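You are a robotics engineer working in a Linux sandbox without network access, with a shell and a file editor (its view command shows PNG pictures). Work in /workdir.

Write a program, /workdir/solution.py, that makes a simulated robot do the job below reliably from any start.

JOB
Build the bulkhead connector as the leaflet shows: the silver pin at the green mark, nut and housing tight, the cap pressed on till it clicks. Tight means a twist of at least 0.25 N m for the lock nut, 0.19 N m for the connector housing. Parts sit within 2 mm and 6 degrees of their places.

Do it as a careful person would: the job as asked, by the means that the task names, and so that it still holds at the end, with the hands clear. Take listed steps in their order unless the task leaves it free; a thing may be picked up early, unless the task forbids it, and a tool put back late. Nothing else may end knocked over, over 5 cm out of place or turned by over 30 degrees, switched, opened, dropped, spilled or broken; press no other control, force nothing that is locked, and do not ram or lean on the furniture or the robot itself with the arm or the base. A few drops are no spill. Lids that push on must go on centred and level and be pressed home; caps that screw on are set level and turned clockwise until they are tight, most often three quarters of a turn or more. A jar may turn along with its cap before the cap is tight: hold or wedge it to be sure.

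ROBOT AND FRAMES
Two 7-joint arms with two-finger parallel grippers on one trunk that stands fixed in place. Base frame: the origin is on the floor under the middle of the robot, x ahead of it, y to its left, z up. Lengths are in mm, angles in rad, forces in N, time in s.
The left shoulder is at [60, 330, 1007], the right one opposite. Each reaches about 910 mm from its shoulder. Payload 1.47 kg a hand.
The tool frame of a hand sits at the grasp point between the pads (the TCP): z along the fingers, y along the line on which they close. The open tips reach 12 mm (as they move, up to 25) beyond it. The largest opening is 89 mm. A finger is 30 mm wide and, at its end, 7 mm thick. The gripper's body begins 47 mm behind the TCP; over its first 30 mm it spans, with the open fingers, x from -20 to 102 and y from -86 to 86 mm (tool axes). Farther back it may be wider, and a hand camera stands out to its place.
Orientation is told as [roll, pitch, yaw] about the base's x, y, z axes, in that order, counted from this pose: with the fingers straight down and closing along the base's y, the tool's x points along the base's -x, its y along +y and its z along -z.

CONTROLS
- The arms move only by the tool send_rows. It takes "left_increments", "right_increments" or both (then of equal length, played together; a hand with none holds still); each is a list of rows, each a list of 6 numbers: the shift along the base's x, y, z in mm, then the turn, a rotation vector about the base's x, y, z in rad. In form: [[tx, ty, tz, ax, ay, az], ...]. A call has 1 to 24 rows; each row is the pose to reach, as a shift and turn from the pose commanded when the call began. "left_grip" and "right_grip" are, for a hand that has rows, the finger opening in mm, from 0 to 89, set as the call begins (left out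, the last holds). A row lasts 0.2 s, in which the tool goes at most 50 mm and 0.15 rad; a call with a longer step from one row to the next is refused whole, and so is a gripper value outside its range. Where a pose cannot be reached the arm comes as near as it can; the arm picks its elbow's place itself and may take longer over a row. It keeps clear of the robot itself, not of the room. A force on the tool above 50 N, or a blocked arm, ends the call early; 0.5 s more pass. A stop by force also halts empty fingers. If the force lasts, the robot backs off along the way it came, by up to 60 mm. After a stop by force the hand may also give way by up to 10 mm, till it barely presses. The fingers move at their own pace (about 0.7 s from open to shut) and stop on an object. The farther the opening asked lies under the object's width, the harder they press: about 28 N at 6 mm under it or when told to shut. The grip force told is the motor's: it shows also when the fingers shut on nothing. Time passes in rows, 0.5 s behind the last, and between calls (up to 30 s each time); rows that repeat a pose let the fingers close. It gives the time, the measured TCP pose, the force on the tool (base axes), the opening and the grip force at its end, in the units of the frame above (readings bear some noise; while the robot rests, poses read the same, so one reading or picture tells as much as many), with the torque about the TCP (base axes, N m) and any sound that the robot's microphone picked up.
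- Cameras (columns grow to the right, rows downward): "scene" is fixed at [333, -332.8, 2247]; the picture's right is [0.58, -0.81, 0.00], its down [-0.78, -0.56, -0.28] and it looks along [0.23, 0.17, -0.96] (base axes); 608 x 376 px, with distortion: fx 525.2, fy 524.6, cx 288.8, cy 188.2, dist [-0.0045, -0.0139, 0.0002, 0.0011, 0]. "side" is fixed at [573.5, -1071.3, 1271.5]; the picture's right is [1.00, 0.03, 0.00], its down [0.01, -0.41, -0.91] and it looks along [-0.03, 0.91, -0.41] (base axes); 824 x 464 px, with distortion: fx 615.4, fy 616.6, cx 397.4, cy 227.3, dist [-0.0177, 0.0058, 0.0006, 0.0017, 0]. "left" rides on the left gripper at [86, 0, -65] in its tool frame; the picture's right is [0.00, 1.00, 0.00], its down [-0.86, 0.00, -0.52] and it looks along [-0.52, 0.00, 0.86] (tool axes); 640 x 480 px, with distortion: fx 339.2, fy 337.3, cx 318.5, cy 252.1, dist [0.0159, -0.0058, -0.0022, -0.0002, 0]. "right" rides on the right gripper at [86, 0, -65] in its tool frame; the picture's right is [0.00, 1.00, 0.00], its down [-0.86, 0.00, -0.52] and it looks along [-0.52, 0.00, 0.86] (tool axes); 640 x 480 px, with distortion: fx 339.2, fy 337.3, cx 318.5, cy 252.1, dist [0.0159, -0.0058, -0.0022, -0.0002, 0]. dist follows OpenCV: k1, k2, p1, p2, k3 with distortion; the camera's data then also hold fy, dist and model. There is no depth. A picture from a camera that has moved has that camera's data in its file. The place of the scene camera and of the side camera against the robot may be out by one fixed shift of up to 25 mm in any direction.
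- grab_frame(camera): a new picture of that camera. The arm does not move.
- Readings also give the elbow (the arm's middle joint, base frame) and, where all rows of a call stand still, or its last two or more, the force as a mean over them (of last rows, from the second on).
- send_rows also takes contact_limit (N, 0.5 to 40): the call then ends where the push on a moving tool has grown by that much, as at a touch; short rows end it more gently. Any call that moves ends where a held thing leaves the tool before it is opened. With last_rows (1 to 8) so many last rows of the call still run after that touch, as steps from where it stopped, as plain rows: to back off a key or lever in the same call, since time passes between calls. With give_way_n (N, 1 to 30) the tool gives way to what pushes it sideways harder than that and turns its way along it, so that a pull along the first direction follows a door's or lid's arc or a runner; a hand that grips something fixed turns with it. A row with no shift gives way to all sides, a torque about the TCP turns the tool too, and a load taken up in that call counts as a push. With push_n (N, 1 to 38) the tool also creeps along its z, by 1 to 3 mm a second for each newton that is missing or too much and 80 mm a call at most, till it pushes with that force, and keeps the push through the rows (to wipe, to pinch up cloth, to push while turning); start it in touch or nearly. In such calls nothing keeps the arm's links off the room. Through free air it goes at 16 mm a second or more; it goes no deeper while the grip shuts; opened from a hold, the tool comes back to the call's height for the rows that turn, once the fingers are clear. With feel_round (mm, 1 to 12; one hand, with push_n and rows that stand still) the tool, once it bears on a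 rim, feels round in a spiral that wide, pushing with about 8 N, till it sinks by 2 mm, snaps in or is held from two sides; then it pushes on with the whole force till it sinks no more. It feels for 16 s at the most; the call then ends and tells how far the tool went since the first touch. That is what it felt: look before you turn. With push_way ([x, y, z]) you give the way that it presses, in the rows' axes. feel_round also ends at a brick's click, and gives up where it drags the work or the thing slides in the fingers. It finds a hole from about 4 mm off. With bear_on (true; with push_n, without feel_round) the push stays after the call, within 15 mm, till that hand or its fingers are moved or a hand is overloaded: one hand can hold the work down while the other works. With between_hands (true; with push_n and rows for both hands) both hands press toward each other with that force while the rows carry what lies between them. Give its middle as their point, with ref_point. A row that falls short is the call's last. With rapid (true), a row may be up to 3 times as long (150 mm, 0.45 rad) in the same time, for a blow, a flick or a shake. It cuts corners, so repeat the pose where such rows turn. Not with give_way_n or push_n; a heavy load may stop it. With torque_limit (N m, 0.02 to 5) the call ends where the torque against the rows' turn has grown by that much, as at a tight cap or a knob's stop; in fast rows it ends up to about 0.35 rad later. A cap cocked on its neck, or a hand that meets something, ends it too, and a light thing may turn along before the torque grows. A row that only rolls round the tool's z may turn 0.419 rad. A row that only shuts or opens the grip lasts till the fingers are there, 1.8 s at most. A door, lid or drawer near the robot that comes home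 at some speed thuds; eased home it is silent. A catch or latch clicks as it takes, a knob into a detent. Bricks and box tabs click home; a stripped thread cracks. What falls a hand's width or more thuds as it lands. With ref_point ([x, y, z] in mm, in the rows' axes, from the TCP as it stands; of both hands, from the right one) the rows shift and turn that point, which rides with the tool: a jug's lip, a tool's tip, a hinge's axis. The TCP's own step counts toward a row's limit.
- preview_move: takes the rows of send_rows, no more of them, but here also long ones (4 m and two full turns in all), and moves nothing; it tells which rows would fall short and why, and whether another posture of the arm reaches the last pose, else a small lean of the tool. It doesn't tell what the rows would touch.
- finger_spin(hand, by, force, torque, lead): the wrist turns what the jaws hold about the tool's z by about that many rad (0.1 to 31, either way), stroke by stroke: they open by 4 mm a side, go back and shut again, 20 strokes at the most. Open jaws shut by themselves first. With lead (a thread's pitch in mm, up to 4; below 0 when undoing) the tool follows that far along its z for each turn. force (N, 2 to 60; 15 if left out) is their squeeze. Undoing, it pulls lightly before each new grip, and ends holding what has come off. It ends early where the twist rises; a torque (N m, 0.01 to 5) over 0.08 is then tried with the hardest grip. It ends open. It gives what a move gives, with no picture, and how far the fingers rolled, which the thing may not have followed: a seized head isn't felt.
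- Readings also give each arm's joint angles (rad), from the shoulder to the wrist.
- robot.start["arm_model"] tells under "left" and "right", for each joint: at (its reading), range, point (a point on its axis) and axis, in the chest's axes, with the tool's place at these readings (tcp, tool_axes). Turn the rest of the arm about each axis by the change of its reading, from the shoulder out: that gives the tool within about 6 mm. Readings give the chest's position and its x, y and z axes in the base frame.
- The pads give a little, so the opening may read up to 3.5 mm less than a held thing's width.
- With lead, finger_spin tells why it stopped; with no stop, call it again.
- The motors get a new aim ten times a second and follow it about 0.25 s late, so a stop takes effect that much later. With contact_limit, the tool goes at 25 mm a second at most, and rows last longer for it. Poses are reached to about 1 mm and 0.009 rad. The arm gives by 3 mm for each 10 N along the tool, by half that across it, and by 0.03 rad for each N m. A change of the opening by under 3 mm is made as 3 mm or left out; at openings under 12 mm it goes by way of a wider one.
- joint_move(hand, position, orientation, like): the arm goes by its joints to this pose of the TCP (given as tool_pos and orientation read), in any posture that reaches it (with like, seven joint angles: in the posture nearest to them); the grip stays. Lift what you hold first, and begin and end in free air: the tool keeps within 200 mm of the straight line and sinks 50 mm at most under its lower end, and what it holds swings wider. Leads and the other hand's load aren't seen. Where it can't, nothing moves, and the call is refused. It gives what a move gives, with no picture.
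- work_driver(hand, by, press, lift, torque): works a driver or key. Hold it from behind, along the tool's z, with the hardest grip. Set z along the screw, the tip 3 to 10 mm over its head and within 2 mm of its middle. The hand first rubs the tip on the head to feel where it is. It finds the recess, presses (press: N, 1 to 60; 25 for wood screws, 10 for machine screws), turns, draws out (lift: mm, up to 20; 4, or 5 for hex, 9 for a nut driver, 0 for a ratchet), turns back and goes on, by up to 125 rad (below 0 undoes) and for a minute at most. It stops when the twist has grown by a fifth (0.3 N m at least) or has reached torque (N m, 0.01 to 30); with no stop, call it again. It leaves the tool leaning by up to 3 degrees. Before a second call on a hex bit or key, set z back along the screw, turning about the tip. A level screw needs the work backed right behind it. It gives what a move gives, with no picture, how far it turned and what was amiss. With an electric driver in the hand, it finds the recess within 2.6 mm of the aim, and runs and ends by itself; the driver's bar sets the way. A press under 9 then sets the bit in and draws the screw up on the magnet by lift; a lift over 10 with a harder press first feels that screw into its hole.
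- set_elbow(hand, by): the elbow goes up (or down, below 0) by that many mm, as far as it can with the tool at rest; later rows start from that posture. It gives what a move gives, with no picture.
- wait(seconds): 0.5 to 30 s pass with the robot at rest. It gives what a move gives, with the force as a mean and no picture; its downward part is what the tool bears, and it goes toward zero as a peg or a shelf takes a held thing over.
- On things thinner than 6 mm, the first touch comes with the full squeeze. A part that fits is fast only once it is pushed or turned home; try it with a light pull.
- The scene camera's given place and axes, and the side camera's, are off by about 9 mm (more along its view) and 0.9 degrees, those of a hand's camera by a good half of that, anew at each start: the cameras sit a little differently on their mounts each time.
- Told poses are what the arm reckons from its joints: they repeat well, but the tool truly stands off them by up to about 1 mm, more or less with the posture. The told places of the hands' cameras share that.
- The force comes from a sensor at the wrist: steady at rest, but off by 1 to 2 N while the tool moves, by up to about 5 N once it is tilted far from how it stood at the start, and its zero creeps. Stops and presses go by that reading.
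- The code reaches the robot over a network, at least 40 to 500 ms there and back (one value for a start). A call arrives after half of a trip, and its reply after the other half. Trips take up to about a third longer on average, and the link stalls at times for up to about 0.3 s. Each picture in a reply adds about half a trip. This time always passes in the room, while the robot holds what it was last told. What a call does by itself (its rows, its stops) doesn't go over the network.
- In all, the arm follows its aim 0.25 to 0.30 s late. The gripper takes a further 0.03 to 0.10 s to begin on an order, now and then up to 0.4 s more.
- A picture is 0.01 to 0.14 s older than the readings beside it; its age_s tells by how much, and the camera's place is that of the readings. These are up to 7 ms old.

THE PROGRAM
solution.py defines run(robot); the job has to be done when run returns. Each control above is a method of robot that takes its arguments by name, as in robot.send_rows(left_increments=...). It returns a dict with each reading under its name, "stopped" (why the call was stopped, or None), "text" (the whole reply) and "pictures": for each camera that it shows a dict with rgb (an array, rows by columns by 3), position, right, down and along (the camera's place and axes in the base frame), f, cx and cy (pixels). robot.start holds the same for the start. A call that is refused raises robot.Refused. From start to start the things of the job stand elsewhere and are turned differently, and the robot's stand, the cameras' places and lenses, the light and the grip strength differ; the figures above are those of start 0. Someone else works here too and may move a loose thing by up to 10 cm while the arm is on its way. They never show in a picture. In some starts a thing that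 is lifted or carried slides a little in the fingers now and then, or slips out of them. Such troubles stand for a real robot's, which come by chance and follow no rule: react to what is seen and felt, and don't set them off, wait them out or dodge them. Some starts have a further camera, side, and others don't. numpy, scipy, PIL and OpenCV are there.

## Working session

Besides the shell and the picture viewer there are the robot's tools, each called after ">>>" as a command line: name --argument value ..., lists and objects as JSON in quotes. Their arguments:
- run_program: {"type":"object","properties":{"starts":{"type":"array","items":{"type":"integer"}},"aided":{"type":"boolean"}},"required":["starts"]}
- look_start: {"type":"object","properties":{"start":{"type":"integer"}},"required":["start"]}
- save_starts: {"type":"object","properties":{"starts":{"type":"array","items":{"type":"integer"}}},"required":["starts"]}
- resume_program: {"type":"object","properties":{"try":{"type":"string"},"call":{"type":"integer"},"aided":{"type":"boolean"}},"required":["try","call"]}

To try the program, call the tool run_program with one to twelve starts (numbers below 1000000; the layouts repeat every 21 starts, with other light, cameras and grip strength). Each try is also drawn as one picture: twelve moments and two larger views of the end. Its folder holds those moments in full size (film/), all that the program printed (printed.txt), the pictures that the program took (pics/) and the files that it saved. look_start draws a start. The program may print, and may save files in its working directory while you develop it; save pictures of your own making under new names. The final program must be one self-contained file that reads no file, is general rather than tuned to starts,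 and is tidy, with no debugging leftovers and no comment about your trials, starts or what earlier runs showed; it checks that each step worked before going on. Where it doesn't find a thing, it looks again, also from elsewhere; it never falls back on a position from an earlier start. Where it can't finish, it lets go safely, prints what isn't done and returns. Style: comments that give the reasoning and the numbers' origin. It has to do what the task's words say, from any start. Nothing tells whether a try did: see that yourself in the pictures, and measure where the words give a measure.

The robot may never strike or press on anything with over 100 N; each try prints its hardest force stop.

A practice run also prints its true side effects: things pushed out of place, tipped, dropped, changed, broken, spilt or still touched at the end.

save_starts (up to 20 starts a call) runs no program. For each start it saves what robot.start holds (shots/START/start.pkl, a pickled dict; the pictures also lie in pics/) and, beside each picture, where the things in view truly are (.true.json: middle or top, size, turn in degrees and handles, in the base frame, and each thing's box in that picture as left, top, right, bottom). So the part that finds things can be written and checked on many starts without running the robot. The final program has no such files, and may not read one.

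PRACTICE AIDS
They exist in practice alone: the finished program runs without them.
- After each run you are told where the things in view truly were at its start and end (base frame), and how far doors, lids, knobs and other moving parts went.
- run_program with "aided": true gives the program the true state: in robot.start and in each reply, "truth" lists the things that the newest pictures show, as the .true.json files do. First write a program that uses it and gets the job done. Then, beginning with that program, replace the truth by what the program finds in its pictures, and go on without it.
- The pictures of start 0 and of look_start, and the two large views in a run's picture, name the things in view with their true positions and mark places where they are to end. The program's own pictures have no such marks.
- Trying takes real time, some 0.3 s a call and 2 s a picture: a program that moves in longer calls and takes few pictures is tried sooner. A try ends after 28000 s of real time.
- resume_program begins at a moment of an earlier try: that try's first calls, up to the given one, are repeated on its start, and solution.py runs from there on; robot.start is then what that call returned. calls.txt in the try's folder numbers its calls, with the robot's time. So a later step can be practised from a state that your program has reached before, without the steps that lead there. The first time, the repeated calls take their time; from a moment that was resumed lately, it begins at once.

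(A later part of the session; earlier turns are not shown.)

>>> run_program --starts '[193,194,195,197,198,199,100,101,102,103]' --aided true

```text
start 193: the program ran to its end; ended at 2087 s after 767 calls; force stops 0; side effects: none; picture: runs/074_start193/film.png
truly, at the start (base frame, mm): flange gasket middle [660.0, 171.0, 756.0], turned -89.0 degrees; lower insert middle [773.0, 36.0, 755.0], turned 72.0 degrees; earth pin middle [685.0, -185.0, 787.0], turned -90.0 degrees; contact pin middle [685.0, -221.0, 785.0], turned -90.0 degrees; contact pin middle [645.0, -149.0, 785.0], turned -90.0 degrees; contact pin middle [645.0, -185.0, 785.0], turned -90.0 degrees; contact pin middle [645.0, -221.0, 785.0], turned -90.0 degrees; contact pin middle [685.0, -149.0, 785.0], turned -90.0 degrees; seal disc middle [593.0, 364.0, 744.0], turned -142.0 degrees; upper insert middle [770.0, 236.0, 747.0], turned 140.0 degrees; coding ring middle [565.0, -120.0, 745.0], turned 17.0 degrees; lock nut middle [574.0, 174.0, 745.0], turned -61.0 degrees; connector housing middle [775.0, -174.0, 770.0], turned 172.0 degrees; dust cap middle [610.0, -408.0, 747.0], turned -126.0 degrees; connector shell middle [665.0, 0.0, 763.0], turned -90.0 degrees
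truly, at the end (base frame, mm): flange gasket middle [664.0, 1.0, 766.0], turned -89.0 degrees; lower insert middle [665.0, 0.0, 779.0], turned -90.0 degrees; earth pin middle [664.0, -12.0, 790.0], turned 90.0 degrees; contact pin middle [675.0, -6.0, 788.0], turned -29.0 degrees; contact pin middle [653.0, 6.0, 788.0], turned -73.0 degrees; contact pin middle [664.0, 13.0, 788.0], turned 162.0 degrees; contact pin middle [675.0, 6.0, 788.0], turned 81.0 degrees; contact pin middle [654.0, -6.0, 788.0], turned -60.0 degrees; seal disc middle [593.0, 364.0, 744.0], turned -142.0 degrees; upper insert middle [770.0, 236.0, 747.0], turned 140.0 degrees; coding ring middle [559.0, -117.0, 745.0], turned 16.0 degrees; lock nut middle [665.0, 1.0, 772.0], turned -84.0 degrees; connector housing middle [775.0, -174.0, 770.0], turned 172.0 degrees; dust cap middle [610.0, -408.0, 747.0], turned -126.0 degrees
the lock nut is not where it was; looking again
FORCED silver pin 0.5; looking again
FORCED gold pin 0.4; looking again
FORCED gold pin 0.4; looking again
the gold pin slipped out of the fingers; looking again
FORCED gold pin 0.0; looking again
the gold pin slipped out of the fingers; looking again
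the gold pin slipped out of the fingers; looking again
the fingers touched something on their way to the gold pin; looking again
Stopped: debug stop. Not done: seal disc, upper insert, housing, coding ring, cap.

start 194: the program ran to its end; ended at 653 s after 252 calls; force stops 0; side effects: none; picture: runs/074_start194/film.png
truly, at the start (base frame, mm): flange gasket middle [665.0, 270.0, 756.0], turned -90.0 degrees; lower insert middle [835.0, 66.0, 755.0], turned 175.0 degrees; earth pin middle [685.0, -85.0, 787.0], turned -90.0 degrees; contact pin middle [685.0, -121.0, 785.0], turned -90.0 degrees; contact pin middle [645.0, -49.0, 785.0], turned -90.0 degrees; contact pin middle [645.0, -85.0, 785.0], turned -90.0 degrees; contact pin middle [645.0, -121.0, 785.0], turned -90.0 degrees; contact pin middle [685.0, -49.0, 785.0], turned -90.0 degrees; seal disc middle [561.0, 158.0, 744.0], turned -150.0 degrees; upper insert middle [766.0, 373.0, 747.0], turned -109.0 degrees; coding ring middle [750.0, 116.0, 745.0], turned 75.0 degrees; lock nut middle [655.0, 402.0, 745.0], turned -131.0 degrees; connector housing middle [779.0, -28.0, 770.0], turned -64.0 degrees; dust cap middle [794.0, -124.0, 747.0], turned 71.0 degrees; connector shell middle [665.0, 100.0, 763.0], turned -90.0 degrees
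truly, at the end (base frame, mm): flange gasket middle [665.0, 100.0, 766.0], turned -89.0 degrees; lower insert middle [666.0, 100.0, 779.0], turned -92.0 degrees; earth pin middle [579.0, 400.0, 744.0], turned 90.0 degrees; contact pin middle [685.0, -121.0, 785.0], turned -90.0 degrees; contact pin middle [645.0, -49.0, 785.0], turned -90.0 degrees; contact pin middle [645.0, -85.0, 785.0], turned -90.0 degrees; contact pin middle [645.0, -121.0, 785.0], turned -90.0 degrees; contact pin middle [686.0, -49.0, 786.0], turned -90.0 degrees; seal disc middle [561.0, 158.0, 744.0], turned -150.0 degrees; upper insert middle [766.0, 373.0, 747.0], turned -109.0 degrees; coding ring middle [753.0, 117.0, 745.0], turned 71.0 degrees; lock nut middle [665.0, 100.0, 772.0], turned -133.0 degrees; connector housing middle [779.0, -28.0, 770.0], turned -64.0 degrees; dust cap middle [794.0, -124.0, 747.0], turned 71.0 degrees; connector shell middle [665.0, 100.0, 763.0], turned -90.0 degrees; harness clip middle [1029.0, -445.0, 752.0], turned -20.0 degrees
FORCED silver pin 0.2; looking again
Stopped: the left arm does not get to [691. -61. 869.]. Not done: pins, seal disc, upper insert, housing, coding ring, cap.

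start 195: the program ran to its end; ended at 1521 s after 586 calls; force stops 0; side effects: none; picture: runs/074_start195/film.png
truly, at the start (base frame, mm): flange gasket middle [715.0, 220.0, 756.0], turned -90.0 degrees; lower insert middle [605.0, 67.0, 755.0], turned -57.0 degrees; earth pin middle [735.0, -135.0, 787.0], turned -90.0 degrees; contact pin middle [735.0, -171.0, 785.0], turned -90.0 degrees; contact pin middle [695.0, -99.0, 785.0], turned -90.0 degrees; contact pin middle [695.0, -135.0, 785.0], turned -90.0 degrees; contact pin middle [695.0, -171.0, 785.0], turned -90.0 degrees; contact pin middle [735.0, -99.0, 785.0], turned -90.0 degrees; seal disc middle [857.0, 191.0, 744.0], turned -61.0 degrees; upper insert middle [598.0, 183.0, 747.0], turned -17.0 degrees; coding ring middle [644.0, -252.0, 745.0], turned 110.0 degrees; lock nut middle [783.0, 325.0, 745.0], turned 39.0 degrees; connector housing middle [870.0, 101.0, 770.0], turned 67.0 degrees; dust cap middle [738.0, -286.0, 747.0], turned -37.0 degrees; connector shell middle [715.0, 50.0, 763.0], turned -90.0 degrees
truly, at the end (base frame, mm): flange gasket middle [715.0, 50.0, 766.0], turned -114.0 degrees; lower insert middle [716.0, 50.0, 779.0], turned -91.0 degrees; earth pin middle [714.0, 38.0, 790.0], turned -91.0 degrees; contact pin middle [726.0, 56.0, 788.0], turned -61.0 degrees; contact pin middle [704.0, 44.0, 788.0], turned 179.0 degrees; contact pin middle [714.0, 63.0, 788.0], turned 149.0 degrees; contact pin middle [725.0, 44.0, 788.0], turned -18.0 degrees; contact pin middle [704.0, 57.0, 788.0], turned -47.0 degrees; seal disc middle [857.0, 191.0, 744.0], turned -61.0 degrees; upper insert middle [598.0, 183.0, 747.0], turned -17.0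 degrees; coding ring middle [644.0, -252.0, 745.0], turned 110.0 degrees; lock nut middle [715.0, 50.0, 772.0], turned 13.0 degrees; connector housing middle [870.0, 101.0, 770.0], turned 67.0 degrees; dust cap middle [738.0, -286.0, 747.0], turned -37.0 degrees
FORCED silver pin 1.0; looking again
FORCED gold pin 0.5; looking again
FORCED gold pin 0.2; looking again
the fingers did not close on the gold pin; looking again
FORCED gold pin 0.6; looking again
Stopped: debug stop. Not done: seal disc, upper insert, housing, coding ring, cap.

start 197: the program ran to its end; ended at 1754 s after 665 calls; force stops 0; side effects: none; picture: runs/074_start197/film.png
truly, at the start (base frame, mm): flange gasket middle [665.0, 170.0, 756.0], turned -90.0 degrees; lower insert middle [560.0, 345.0, 755.0], turned -98.0 degrees; earth pin middle [685.0, -185.0, 787.0], turned -90.0 degrees; contact pin middle [685.0, -221.0, 785.0], turned -90.0 degrees; contact pin middle [645.0, -149.0, 785.0], turned -90.0 degrees; contact pin middle [645.0, -185.0, 785.0], turned -90.0 degrees; contact pin middle [645.0, -221.0, 785.0], turned -90.0 degrees; contact pin middle [685.0, -149.0, 785.0], turned -90.0 degrees; seal disc middle [564.0, 90.0, 744.0], turned -178.0 degrees; upper insert middle [840.0, 25.0, 747.0], turned 83.0 degrees; coding ring middle [577.0, -81.0, 745.0], turned -98.0 degrees; lock nut middle [706.0, 313.0, 745.0], turned -79.0 degrees; connector housing middle [821.0, -57.0, 770.0], turned 112.0 degrees; dust cap middle [668.0, -361.0, 747.0], turned 81.0 degrees
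truly, at the end (base frame, mm): flange gasket middle [664.0, 0.0, 766.0], turned -91.0 degrees; lower insert middle [666.0, 0.0, 779.0], turned -91.0 degrees; earth pin middle [664.0, -12.0, 790.0], turned 152.0 degrees; contact pin middle [675.0, -6.0, 788.0], turned -29.0 degrees; contact pin middle [654.0, 6.0, 788.0], turned 29.0 degrees; contact pin middle [665.0, 13.0, 788.0], turned -98.0 degrees; contact pin middle [676.0, 7.0, 788.0], turned 149.0 degrees; contact pin middle [653.0, -6.0, 788.0], turned 119.0 degrees; seal disc middle [564.0, 90.0, 744.0], turned -178.0 degrees; upper insert middle [840.0, 25.0, 747.0], turned 83.0 degrees; coding ring middle [580.0, -275.0, 745.0], turned -82.0 degrees; lock nut middle [665.0, 1.0, 772.0], turned -131.0 degrees; connector housing middle [821.0, -57.0, 770.0], turned 112.0 degrees; dust cap middle [668.0, -361.0, 747.0], turned 81.0 degrees
FORCED silver pin 0.2; looking again
FORCED gold pin 0.8; looking again
FORCED gold pin 0.3; looking again
FORCED gold pin 0.3; looking again
Stopped: debug stop. Not done: seal disc, upper insert, housing, coding ring, cap.

start 198: the program ran to its end; ended at 1684 s after 655 calls; force stops 0; side effects: none; picture: runs/074_start198/film.png
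truly, at the start (base frame, mm): flange gasket middle [665.0, 120.0, 756.0], turned -90.0 degrees; lower insert middle [547.0, -38.0, 755.0], turned -102.0 degrees; earth pin middle [685.0, -235.0, 787.0], turned -90.0 degrees; contact pin middle [685.0, -271.0, 785.0], turned -90.0 degrees; contact pin middle [645.0, -199.0, 785.0], turned -90.0 degrees; contact pin middle [645.0, -235.0, 785.0], turned -90.0 degrees; contact pin middle [645.0, -271.0, 785.0], turned -90.0 degrees; contact pin middle [685.0, -199.0, 785.0], turned -90.0 degrees; seal disc middle [562.0, 160.0, 744.0], turned -62.0 degrees; upper insert middle [789.0, 218.0, 747.0], turned 157.0 degrees; coding ring middle [556.0, -199.0, 745.0], turned -160.0 degrees; lock nut middle [705.0, 276.0, 745.0], turned 142.0 degrees; connector housing middle [778.0, -33.0, 770.0], turned -164.0 degrees; dust cap middle [762.0, -362.0, 747.0], turned -84.0 degrees; connector shell middle [665.0, -50.0, 763.0], turned -90.0 degrees
truly, at the end (base frame, mm): flange gasket middle [664.0, -50.0, 766.0], turned -98.0 degrees; lower insert middle [666.0, -50.0, 779.0], turned -91.0 degrees; earth pin middle [664.0, -62.0, 790.0], turned -151.0 degrees; contact pin middle [675.0, -44.0, 788.0], turned -1.0 degrees; contact pin middle [653.0, -56.0, 788.0], turned 31.0 degrees; contact pin middle [665.0, -37.0, 788.0], turned 150.0 degrees; contact pin middle [675.0, -57.0, 788.0], turned -67.0 degrees; contact pin middle [654.0, -43.0, 788.0], turned -46.0 degrees; seal disc middle [562.0, 160.0, 744.0], turned -62.0 degrees; upper insert middle [789.0, 218.0, 747.0], turned 157.0 degrees; coding ring middle [556.0, -199.0, 745.0], turned -160.0 degrees; lock nut middle [665.0, -50.0, 772.0], turned 89.0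 degrees; connector housing middle [778.0, -33.0, 770.0], turned -164.0 degrees; dust cap middle [762.0, -362.0, 747.0], turned -84.0 degrees
FORCED silver pin 0.4; looking again
the silver pin slipped out of the fingers; looking again
FORCED gold pin 0.7; looking again
FORCED gold pin 0.5; looking again
FORCED gold pin 0.3; looking again
Stopped: debug stop. Not done: seal disc, upper insert, housing, coding ring, cap.

start 199: the program ran to its end; ended at 822 s after 300 calls; force stops 0; side effects: none; picture: runs/074_start199/film.png
truly, at the start (base frame, mm): flange gasket middle [665.0, 120.0, 756.0], turned -90.0 degrees; lower insert middle [772.0, 41.0, 755.0], turned 40.0 degrees; earth pin middle [685.0, -235.0, 787.0], turned -90.0 degrees; contact pin middle [685.0, -271.0, 785.0], turned -90.0 degrees; contact pin middle [645.0, -199.0, 785.0], turned -90.0 degrees; contact pin middle [645.0, -235.0, 785.0], turned -90.0 degrees; contact pin middle [645.0, -271.0, 785.0], turned -90.0 degrees; contact pin middle [685.0, -199.0, 785.0], turned -90.0 degrees; seal disc middle [799.0, 205.0, 744.0], turned 53.0 degrees; upper insert middle [563.0, 84.0, 747.0], turned -45.0 degrees; coding ring middle [568.0, -164.0, 745.0], turned -173.0 degrees; lock nut middle [645.0, 244.0, 745.0], turned -100.0 degrees; connector housing middle [806.0, -201.0, 770.0], turned 169.0 degrees; dust cap middle [717.0, -506.0, 747.0], turned -49.0 degrees; connector shell middle [665.0, -50.0, 763.0], turned -90.0 degrees
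truly, at the end (base frame, mm): flange gasket middle [665.0, -50.0, 766.0], turned -95.0 degrees; lower insert middle [666.0, -50.0, 779.0], turned -90.0 degrees; earth pin middle [640.0, -400.0, 744.0], turned 90.0 degrees; contact pin middle [684.0, -271.0, 786.0], turned -90.0 degrees; contact pin middle [645.0, -199.0, 785.0], turned -90.0 degrees; contact pin middle [645.0, -235.0, 785.0], turned -90.0 degrees; contact pin middle [645.0, -271.0, 785.0], turned -90.0 degrees; contact pin middle [685.0, -199.0, 785.0], turned -90.0 degrees; seal disc middle [799.0, 205.0, 744.0], turned 53.0 degrees; upper insert middle [563.0, 84.0, 747.0], turned -45.0 degrees; coding ring middle [568.0, -164.0, 745.0], turned -173.0 degrees; lock nut middle [665.0, -50.0, 772.0], turned 12.0 degrees; connector housing middle [581.0, -326.0, 770.0], turned -155.0 degrees; dust cap middle [717.0, -506.0, 747.0], turned -49.0 degrees
the lock nut slipped out of the fingers; looking again
FORCED silver pin 0.2; looking again
Stopped: the right arm does not get to [ 694. -254.  874.]. Not done: pins, seal disc, upper insert, housing, coding ring, cap.

start 100: the program ran to its end; ended at 1651 s after 616 calls; force stops 0; side effects: none; picture: runs/074_start100/film.png
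truly, at the start (base frame, mm): flange gasket middle [665.0, 170.0, 756.0], turned -90.0 degrees; lower insert middle [562.0, 339.0, 755.0], turned 175.0 degrees; earth pin middle [685.0, -185.0, 787.0], turned -90.0 degrees; contact pin middle [685.0, -221.0, 785.0], turned -90.0 degrees; contact pin middle [645.0, -149.0, 785.0], turned -90.0 degrees; contact pin middle [645.0, -185.0, 785.0], turned -90.0 degrees; contact pin middle [645.0, -221.0, 785.0], turned -90.0 degrees; contact pin middle [685.0, -149.0, 785.0], turned -90.0 degrees; seal disc middle [759.0, 208.0, 744.0], turned -157.0 degrees; upper insert middle [737.0, 80.0, 747.0], turned 156.0 degrees; coding ring middle [566.0, -228.0, 745.0], turned -157.0 degrees; lock nut middle [681.0, 298.0, 745.0], turned 82.0 degrees; connector housing middle [746.0, -89.0, 770.0], turned -174.0 degrees; dust cap middle [782.0, -271.0, 747.0], turned 61.0 degrees; connector shell middle [665.0, 0.0, 763.0], turned -90.0 degrees
truly, at the end (base frame, mm): flange gasket middle [664.0, 0.0, 766.0], turned -93.0 degrees; lower insert middle [666.0, 0.0, 779.0], turned -91.0 degrees; earth pin middle [664.0, -13.0, 790.0], turned -151.0 degrees; contact pin middle [675.0, -6.0, 788.0], turned 90.0 degrees; contact pin middle [654.0, 6.0, 788.0], turned -30.0 degrees; contact pin middle [665.0, 13.0, 788.0], turned -63.0 degrees; contact pin middle [676.0, 6.0, 788.0], turned -91.0 degrees; contact pin middle [654.0, -6.0, 788.0], turned 119.0 degrees; seal disc middle [759.0, 208.0, 744.0], turned -157.0 degrees; upper insert middle [737.0, 80.0, 747.0], turned 156.0 degrees; coding ring middle [566.0, -228.0, 745.0], turned -157.0 degrees; lock nut middle [665.0, 0.0, 772.0], turned 20.0 degrees; connector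 housing middle [581.0, -325.0, 770.0], turned -128.0 degrees; dust cap middle [782.0, -271.0, 747.0], turned 61.0 degrees
FORCED silver pin 0.6; looking again
FORCED gold pin 0.2; looking again
the gold pin slipped out of the fingers; looking again
FORCED gold pin 0.6; looking again
FORCED gold pin 0.9; looking again
Stopped: debug stop. Not done: seal disc, upper insert, housing, coding ring, cap.

start 101: the program ran to its end; ended at 1847 s after 694 calls; force stops 0; side effects: none; picture: runs/074_start101/film.png
truly, at the start (base frame, mm): flange gasket middle [665.0, 170.0, 756.0], turned -90.0 degrees; lower insert middle [558.0, 227.0, 755.0], turned 96.0 degrees; earth pin middle [685.0, -185.0, 787.0], turned -90.0 degrees; contact pin middle [685.0, -221.0, 785.0], turned -90.0 degrees; contact pin middle [645.0, -149.0, 785.0], turned -90.0 degrees; contact pin middle [645.0, -185.0, 785.0], turned -90.0 degrees; contact pin middle [645.0, -221.0, 785.0], turned -90.0 degrees; contact pin middle [685.0, -149.0, 785.0], turned -90.0 degrees; seal disc middle [572.0, -60.0, 744.0], turned -118.0 degrees; upper insert middle [753.0, 183.0, 747.0], turned 18.0 degrees; coding ring middle [871.0, -284.0, 745.0], turned 154.0 degrees; lock nut middle [577.0, 135.0, 745.0], turned -153.0 degrees; connector housing middle [784.0, -29.0, 770.0], turned -103.0 degrees; dust cap middle [731.0, -416.0, 747.0], turned -109.0 degrees; connector shell middle [665.0, 0.0, 763.0], turned -90.0 degrees
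truly, at the end (base frame, mm): flange gasket middle [665.0, 0.0, 766.0], turned -90.0 degrees; lower insert middle [666.0, 1.0, 779.0], turned -89.0 degrees; earth pin middle [665.0, -12.0, 790.0], turned 134.0 degrees; contact pin middle [675.0, -5.0, 788.0], turned 55.0 degrees; contact pin middle [653.0, 7.0, 788.0], turned 151.0 degrees; contact pin middle [664.0, 13.0, 788.0], turned -59.0 degrees; contact pin middle [676.0, 7.0, 788.0], turned -89.0 degrees; contact pin middle [654.0, -6.0, 788.0], turned -179.0 degrees; seal disc middle [572.0, -60.0, 744.0], turned -118.0 degrees; upper insert middle [753.0, 183.0, 747.0], turned 18.0 degrees; coding ring middle [871.0, -284.0, 745.0], turned 154.0 degrees; lock nut middle [665.0, 1.0, 772.0], turned -175.0 degrees; connector housing middle [785.0, -29.0, 770.0], turned -103.0 degrees; dust cap middle [731.0, -416.0, 747.0], turned -109.0 degrees
the lower insert is not where it was; looking again
FORCED silver pin 1.0; looking again
the silver pin slipped out of the fingers; looking again
FORCED gold pin 0.4; looking again
FORCED gold pin 0.2; looking again
the gold pin slipped out of the fingers; looking again
FORCED gold pin 0.9; looking again
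Stopped: debug stop. Not done: seal disc, upper insert, housing, coding ring, cap.

start 102: the program ran to its end; ended at 1706 s after 634 calls; force stops 0; side effects: none; picture: runs/074_start102/film.png
truly, at the start (base frame, mm): flange gasket middle [665.0, 170.0, 756.0], turned -90.0 degrees; lower insert middle [553.0, -73.0, 755.0], turned 76.0 degrees; earth pin middle [685.0, -185.0, 787.0], turned -90.0 degrees; contact pin middle [685.0, -221.0, 785.0], turned -90.0 degrees; contact pin middle [645.0, -149.0, 785.0], turned -90.0 degrees; contact pin middle [645.0, -185.0, 785.0], turned -90.0 degrees; contact pin middle [645.0, -221.0, 785.0], turned -90.0 degrees; contact pin middle [685.0, -149.0, 785.0], turned -90.0 degrees; seal disc middle [595.0, 286.0, 744.0], turned 72.0 degrees; upper insert middle [753.0, 155.0, 747.0], turned -1.0 degrees; coding ring middle [836.0, -324.0, 745.0], turned 28.0 degrees; lock nut middle [675.0, 279.0, 745.0], turned -119.0 degrees; connector housing middle [828.0, 84.0, 770.0], turned 34.0 degrees; dust cap middle [767.0, -219.0, 747.0], turned -120.0 degrees; connector shell middle [665.0, 0.0, 763.0], turned -90.0 degrees
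truly, at the end (base frame, mm): flange gasket middle [665.0, 0.0, 766.0], turned -91.0 degrees; lower insert middle [666.0, 0.0, 779.0], turned -90.0 degrees; earth pin middle [665.0, -13.0, 790.0], turned -150.0 degrees; contact pin middle [675.0, -6.0, 788.0], turned -30.0 degrees; contact pin middle [654.0, 6.0, 788.0], turned 1.0 degrees; contact pin middle [665.0, 12.0, 788.0], turned -91.0 degrees; contact pin middle [676.0, 6.0, 788.0], turned -151.0 degrees; contact pin middle [654.0, -6.0, 788.0], turned 146.0 degrees; seal disc middle [595.0, 286.0, 744.0], turned 72.0 degrees; upper insert middle [753.0, 155.0, 747.0], turned -1.0 degrees; coding ring middle [836.0, -324.0, 745.0], turned 28.0 degrees; lock nut middle [665.0, 0.0, 772.0], turned -180.0 degrees; connector housing middle [828.0, 84.0, 770.0], turned 34.0 degrees; dust cap middle [767.0, -219.0, 747.0], turned -120.0 degrees
FORCED silver pin 0.4; looking again
FORCED gold pin 0.3; looking again
FORCED gold pin 0.8; looking again
FORCED gold pin 0.9; looking again
Stopped: debug stop. Not done: seal disc, upper insert, housing, coding ring, cap.

start 103: the program ran to its end; ended at 705 s after 271 calls; force stops 0; side effects: none; picture: runs/074_start103/film.png
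truly, at the start (base frame, mm): flange gasket middle [665.0, 270.0, 756.0], turned -90.0 degrees; lower insert middle [803.0, 274.0, 755.0], turned -130.0 degrees; earth pin middle [685.0, -85.0, 787.0], turned -90.0 degrees; contact pin middle [685.0, -121.0, 785.0], turned -90.0 degrees; contact pin middle [645.0, -49.0, 785.0], turned -90.0 degrees; contact pin middle [645.0, -85.0, 785.0], turned -90.0 degrees; contact pin middle [645.0, -121.0, 785.0], turned -90.0 degrees; contact pin middle [685.0, -49.0, 785.0], turned -90.0 degrees; seal disc middle [723.0, 396.0, 744.0], turned 143.0 degrees; upper insert middle [566.0, 265.0, 747.0], turned -149.0 degrees; coding ring middle [577.0, 36.0, 745.0], turned -8.0 degrees; lock nut middle [612.0, 398.0, 745.0], turned 76.0 degrees; connector housing middle [804.0, 20.0, 770.0], turned -73.0 degrees; dust cap middle [830.0, -136.0, 747.0], turned 7.0 degrees; connector shell middle [665.0, 100.0, 763.0], turned -90.0 degrees
truly, at the end (base frame, mm): flange gasket middle [666.0, 99.0, 766.0], turned -85.0 degrees; lower insert middle [667.0, 100.0, 779.0], turned -88.0 degrees; earth pin middle [575.0, 401.0, 744.0], turned -91.0 degrees; contact pin middle [685.0, -121.0, 785.0], turned -90.0 degrees; contact pin middle [645.0, -49.0, 785.0], turned -90.0 degrees; contact pin middle [645.0, -85.0, 785.0], turned -90.0 degrees; contact pin middle [645.0, -121.0, 785.0], turned -90.0 degrees; contact pin middle [685.0, -49.0, 785.0], turned -90.0 degrees; seal disc middle [723.0, 396.0, 744.0], turned 143.0 degrees; upper insert middle [566.0, 265.0, 747.0], turned -149.0 degrees; coding ring middle [577.0, 36.0, 745.0], turned -8.0 degrees; lock nut middle [665.0, 100.0, 772.0], turned 3.0 degrees; connector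 housing middle [580.0, -175.0, 770.0], turned -52.0 degrees; dust cap middle [830.0, -136.0, 747.0], turned 7.0 degrees; connector shell middle [665.0, 100.0, 763.0], turned -90.0 degrees; harness clip middle [1029.0, -446.0, 752.0], turned -20.0 degrees
FORCED silver pin 0.9; looking again
Stopped: the left arm does not get to [690. -64. 871.]. Not done: pins, seal disc, upper insert, housing, coding ring, cap.
```

```bash
cd /workdir; for s in 194 199 103; do echo "=== $s"; sed -n '/FORCED/,$p' runs/074_start$s/log.txt | cut -c1-220 | tail -40; done
```

```text
=== 194
  look v034_pins_look_at call 185
  find_fallen 1.28 8 [764.3  95.7 756.7] tilt 76
  SEEK silver pin trust True True fallen True [747.7 130.2 766.6] yaw -145.6 tilt 104.5 axis h-64 err [-0.4  0.1  2.9] dyaw 0.0 truetilt 105 cpu 13
 take silver pin left h-64 lean 24 -> h90 lean 38 gap 7 [747.7 130.2 766.6] yaw -145.6 tilt 104.5 to [660.  357.5 743.7] cost 3.8 spare 50 115
    l lower t477 n21 [760.7 103.7 782.3] e [ 0.2  0.1 -0.4] h-64 F [ 0.1 -0.2 -0.1] Mz 0.03 w 19.7 0.0 
    l take t478 n2 [760.3 103.7 781.6] e [-0.4  0.   0.3] h-64 F [ 0.1 -0.1  0. ] Mz 0.03 w 19.7 0.1 
    l grip t479 n1 [760.4 103.7 781.6] e [0.1 0.  0. ] h-64 F [0.2 0.1 0.1] Mz 0.03 w 5.4 26.9 
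  set_down [660.  357.5 743.7] yaw 0.0 tilt 90.0
    l lower t498 n18 [660.  382.7 768.4] e [0.  0.5 8.8] h90 F [ 0.3 -0.1  0.6] Mz 0.01 w 5.4 27.1 ['stopped in row 16 (left hand): F']
    l grip t499 n1 [659.9 382.8 768.7] e [-0.1  0.1  0.3] h90 F [-0.5  0.   1.1] Mz -0.02 w 16.0 0.0 
  look v035_pins_look_at call 202
  look v036_pins_seek_fallen call 205
  look v037_pins_seek_fallen call 207
  look v038_pins_seek_fallen call 210
  look v039_pins_seek_fallen call 212
  find_fallen 0.23 4 [660.6 404.4 753.1] tilt 101
  find_fallen 0.13 4 [660.  404.8 748.6] tilt 85
  find_fallen -0.10 4 [639.3 289.5 753.3] tilt 96
  look v040_pins_look_at call 216
  look v041_pins_look_at call 218
  look v042_pins_look_at call 220
  look v043_pins_look_at call 223
  find_fallen 2.58 8 [660.4 401.3 744.1] tilt 88
  SEEK silver pin trust True True fallen True [659.9 357.9 742.7] yaw 179.5 tilt 88.1 axis h89 err [-0.7 -1.7  0.1] dyaw 0.0 truetilt 88 cpu 12
 take silver pin left h-91 lean 36 -> h76 lean -52 gap 14 [659.9 357.9 742.7] yaw 179.5 tilt 88.1 to [685.6 -85.3 744. ] cost 12.1 spare 70 17
    l lower t581 n16 [658.9 435.3 770.1] e [ 0.  -0.5  2. ] h-65 F [ 0.  -0.4  0.4] Mz 0.06 w 34.0 0.1 ['stopped in row 16 (left hand): F']
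    l take t582 n2 [659.  435.4 770. ] e [0.1 0.1 0.9] h-65 F [-0.4 -0.7  2.4] Mz 0.06 w 34.0 0.8 
    l grip t584 n1 [658.7 436.3 769.9] e [-0.3  0.9 -0.1] h-65 F [-1.  -0.3  3.9] Mz 0.05 w 6.1 26.4 
  set_down [685.6 -85.3 744. ] yaw -9.7 tilt 0.0
    l glide t598 n57 [677.1 139.4 868.3] e [-14.3 200.8  -0.4] h19 F [ 0.1 -0.1 -0.2] Mz 0.03 w 6.1 27.3 
  unwind None left [650.1 469.8 979.7] [-0.253, 0.326, 0.009, 1.632, 0.045, 1.014, -0.265] 
    l glide t612 n37 [676.6  98.4 879.5] e [-14.8 159.8  10.8] h52 F [ 0.  -0.3  0.2] Mz 0.03 w 6.1 27.2 
  unwind None left [650.  470.2 980. ] [-0.26, 0.325, 0.014, 1.632, 0.047, 1.014, -0.265] 
    l glide t628 n37 [677.2 105.4 879.5] e [-14.2 166.8  10.8] h50 F [ 0.1 -0.4 -0.2] Mz 0.01 w 6.1 27.0 
  unwind None left [650.3 470.7 979.7] [-0.265, 0.328, 0.021, 1.63, 0.04, 1.016, -0.262] 
PRINT Stopped: the left arm does not get to [691. -61. 869.]. Not done: pins, seal disc, upper insert, housing, coding ring, cap.
  set_down [617.5 400.1 742.4] yaw -88.1 tilt 62.0
    l lower t646 n18 [558.9 399.4 796. ] e [ 0.2 -0.4  0.4] h0 F [-0.2 -0.4  1. ] Mz 0.05 w 5.4 27.1 
    l grip t647 n1 [558.9 399.4 795.9] e [ 0.   0.  -0.1] h0 F [ 0.2 -0.5  0.3] Mz 0.04 w 16.0 0.0 
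END call 253 cpu 48
=== 199
 take housing right h5 lean 19 -> h41 lean 19 gap 7 [ 807.5 -201.2  740. ] yaw 0.0 tilt 0.0 to [ 580. -325.  740.] cost 0.3 spare 48 265
  look v046_pins_take call 238
  resight [ 806.2 -200.7  740. ] yaw 0.0 tilt 0.0 [0.78] err [-0.8  0.3  0. ] dyaw 0.0 truetilt 0
    r lower t656 n20 [ 800.9 -201.9  780.9] e [ 0.5 -0.7  0.6] h5 F [ 0.5 -0.6  0.8] Mz 0.0 w 70.0 0.0 
    r grip t658 n1 [ 800.7 -201.8  780.9] e [-0.2  0.1  0. ] h5 F [ 0.2 -0.5  0.9] Mz -0.01 w 55.6 21.9 
  set_down [ 580. -325.  740.] yaw 36.0 tilt 0.0
    r lower t672 n18 [ 576.8 -329.5  780.8] e [ 1.1 -0.9  5.9] h41 F [ 0.3 -1.2  0.7] Mz 0.01 w 55.6 21.7 ['stopped in row 17 (right hand): F']
    r grip t673 n1 [ 576.7 -329.5  780.8] e [-0.1  0.   0. ] h41 F [-0.2 -0.9  1.1] Mz 0.0 w 66.0 0.1 
  look v047_pins_look_at call 250
  SEEK housing trust True True fallen False [ 582.1 -325.6  740. ] yaw -0.0 tilt 0.0 axis h5 err [ 1.1  0.4 -0. ] dyaw 0.0 truetilt 0 cpu 0
  look v048_pins_look_at call 252
  look v049_pins_seek_fallen call 255
  look v050_pins_seek_fallen call 257
  look v051_pins_seek_fallen call 260
  look v052_pins_seek_fallen call 262
  find_fallen 2.22 4 [ 771.8 -220.2  744.9] tilt 88
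  find_fallen 2.17 4 [ 771.3 -219.9  744.5] tilt 92
  find_fallen -0.18 4 [677.2 122.  789.9] tilt 144
  look v053_pins_look_at call 265
  look v054_pins_look_at call 267
  look v055_pins_look_at call 269
  look v056_pins_look_at call 271
  find_fallen 5.01 8 [ 770.9 -220.1  745.2] tilt 87
  SEEK silver pin trust False True fallen True [ 749.1 -183.6  743.3] yaw 30.6 tilt 87.5 axis h-59 err [ 0.9 -0.1  1.2] dyaw 0.0 truetilt 88 cpu 12
 take silver pin right h121 lean 49 -> h-66 lean -38 gap 23 [ 749.1 -183.6  743.3] yaw 30.6 tilt 87.5 to [ 685.4 -234.6  744. ] cost 15.4 spare -1 21
    r lower t752 n14 [ 785.1 -257.2  768.3] e [ 0.6 -0.2  0. ] h76 F [-1.  -2.1  1.1] Mz -0.09 w 52.0 0.1 
    r take t753 n2 [ 784.9 -256.8  767.4] e [-0.2  0.4  0.1] h76 F [-0.7 -1.6  0.7] Mz -0.06 w 52.0 0.0 
    r grip t754 n1 [ 785.2 -256.7  767.9] e [0.3 0.1 0.5] h76 F [-0.9 -2.3  3.2] Mz -0.08 w 6.0 21.1 
  set_down [ 685.4 -234.6  744. ] yaw -161.8 tilt 0.0
    r glide t768 n53 [ 716.3 -256.   873.3] e [22.3 -2.4 -0.4] h-29 F [-0.1 -0.7 -0.2] Mz -0.02 w 6.0 21.2 
  unwind None right [ 650.  -470.4  980.7] [-0.25, 0.323, 0.003, 1.634, 0.047, 1.012, -0.265] 
    r glide t782 n32 [ 680.7 -310.4  881.2] e [-13.3 -56.8   7.5] h-48 F [-0.7 -0.5 -0.6] Mz -0.05 w 6.0 21.5 
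  unwind None right [ 650.  -470.3  980.1] [-0.25, 0.328, 0.002, 1.627, 0.051, 1.021, -0.272] 
    r glide t795 n32 [ 682.  -304.1  880.5] e [-12.  -50.5   6.8] h-51 F [-1.  -1.  -0.9] Mz -0.09 w 6.0 21.2 
  unwind None right [ 649.5 -470.6  980.4] [-0.262, 0.325, 0.016, 1.632, 0.042, 1.018, -0.264] 
PRINT Stopped: the right arm does not get to [ 694. -254.  874.]. Not done: pins, seal disc, upper insert, housing, coding ring, cap.
  set_down [ 671.4 -400.1  742. ] yaw -94.1 tilt 47.7
    r lower t816 n18 [ 622.8 -400.2  808.5] e [-0.  -0.4  0.1] h-0 F [ 0.1 -0.2  0.9] Mz -0.02 w 6.0 21.3 
    r grip t817 n1 [ 622.7 -400.2  808.5] e [-0.1  0.   0. ] h-0 F [ 0.2 -0.2  0.7] Mz -0.02 w 16.0 0.0 
END call 301 cpu 73
=== 103
  SEEK silver pin trust True True fallen True [750.4  -3.1 745.3] yaw -29.5 tilt 87.1 axis h58 err [1.  0.8 3.5] dyaw 0.0 truetilt 88 cpu 12
 take housing left h-25 lean 31 -> h-4 lean 31 gap 7 [805.6  20.8 740. ] yaw 0.0 tilt 0.0 to [ 580. -175.  740.] cost 1.6 spare 42 93
  look v035_pins_take call 207
  resight [804.9  20.  740. ] yaw 0.0 tilt 0.0 [0.83] err [ 0.9 -0.  -0. ] dyaw 0.0 truetilt 0
    l lower t533 n20 [793.9  24.4 780.8] e [-0.8 -0.3 -0.4] h-25 F [-0.3 -0.2  0.8] Mz 0.07 w 69.9 0.2 
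    l grip t535 n1 [794.1  24.6 781.1] e [0.2 0.2 0.3] h-25 F [-0.3  0.   0.8] Mz 0.04 w 56.1 16.2 
  set_down [ 580. -175.  740.] yaw 21.0 tilt 0.0
    l lower t550 n17 [ 569.  -174.7  781.2] e [ 0.7 -0.5  6.1] h-4 F [ 0.  -0.1  1.2] Mz 0.06 w 56.1 16.7 ['stopped in row 17 (left hand): F']
    l grip t551 n1 [ 568.1 -173.7  781.4] e [-0.9  1.   0.2] h-4 F [ 0.  -0.5  0.3] Mz 0.08 w 65.1 0.1 
  look v036_pins_look_at call 222
  SEEK housing trust True True fallen False [ 580.2 -174.5  740. ] yaw -0.0 tilt 0.0 axis h103 err [ 0.2  0.5 -0. ] dyaw 0.0 truetilt 0 cpu 0
  look v037_pins_look_at call 224
  look v038_pins_seek_fallen call 227
  look v039_pins_seek_fallen call 229
  look v040_pins_seek_fallen call 232
  look v041_pins_seek_fallen call 234
  find_fallen 1.57 4 [774.8  34.8 747.2] tilt 87
  find_fallen 0.27 4 [759.4   9.8 746.8] tilt 93
  find_fallen 0.08 4 [684.2 279.8 764.9] tilt 58
  look v042_pins_look_at call 237
  look v043_pins_look_at call 239
  look v044_pins_look_at call 241
  find_fallen 3.64 7 [773.7  34.  747.6] tilt 88
  SEEK silver pin trust False True fallen True [749.7  -3.4 745.7] yaw 146.9 tilt 87.5 axis h57 err [0.7 0.3 3.5] dyaw 0.0 truetilt 88 cpu 13
 take silver pin left h-123 lean 43 -> h76 lean -45 gap 20 [749.7  -3.4 745.7] yaw 146.9 tilt 87.5 to [684.8 -84.6 744. ] cost 18.6 spare -1 17
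    l lower t628 n14 [788.   66.  771.6] e [-0.1  0.2  0.1] h-77 F [-0.1 -0.7  0.8] Mz 0.09 w 45.9 0.1 
    l take t629 n2 [787.9  65.8 770.5] e [-0.1 -0.2 -0.1] h-77 F [ 0.1 -0.8  0.5] Mz 0.08 w 45.9 0.1 
    l grip t631 n1 [787.9  65.8 770.4] e [ 0.   0.  -0.1] h-77 F [ 0.2 -0.7  0.5] Mz 0.08 w 6.0 26.1 
  set_down [684.8 -84.6 744. ] yaw -24.1 tilt 0.0
    l glide t644 n59 [747.5  16.6 870.3] e [57.7 80.7 -0.8] h-17 F [ 0.3 -0.7  0.4] Mz 0.05 w 6.0 27.5 
  unwind None left [650.3 469.9 979.5] [-0.271, 0.326, 0.028, 1.632, 0.04, 1.014, -0.269] 
    l glide t658 n36 [678.9  57.2 877.9] e [-10.9 121.3   6.8] h59 F [ 0.1 -0.4  0.6] Mz 0.02 w 6.0 26.4 
  unwind None left [650.6 469.8 980.4] [-0.278, 0.326, 0.038, 1.632, 0.028, 1.014, -0.257] 
    l glide t676 n36 [679.8  38.6 875.4] e [-10.  102.7   4.3] h61 F [ 0.  -0.8  0.6] Mz 0.01 w 6.0 27.1 
  unwind None left [650.1 470.  980.6] [-0.271, 0.326, 0.03, 1.628, 0.037, 1.018, -0.26] 
PRINT Stopped: the left arm does not get to [690. -64. 871.]. Not done: pins, seal disc, upper insert, housing, coding ring, cap.
  set_down [614.7 400.  742.2] yaw -96.4 tilt 54.6
    l lower t697 n18 [560.1 399.8 800.8] e [ 0.2 -0.1 -0.2] h0 F [-0.1 -0.6  1.1] Mz 0.04 w 6.0 27.0 
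    l grip t698 n1 [560.  399.8 800.7] e [-0.1  0.  -0.1] h-0 F [ 0.2 -0.4  0.6] Mz 0.03 w 15.9 0.1 
END call 271 cpu 45
```

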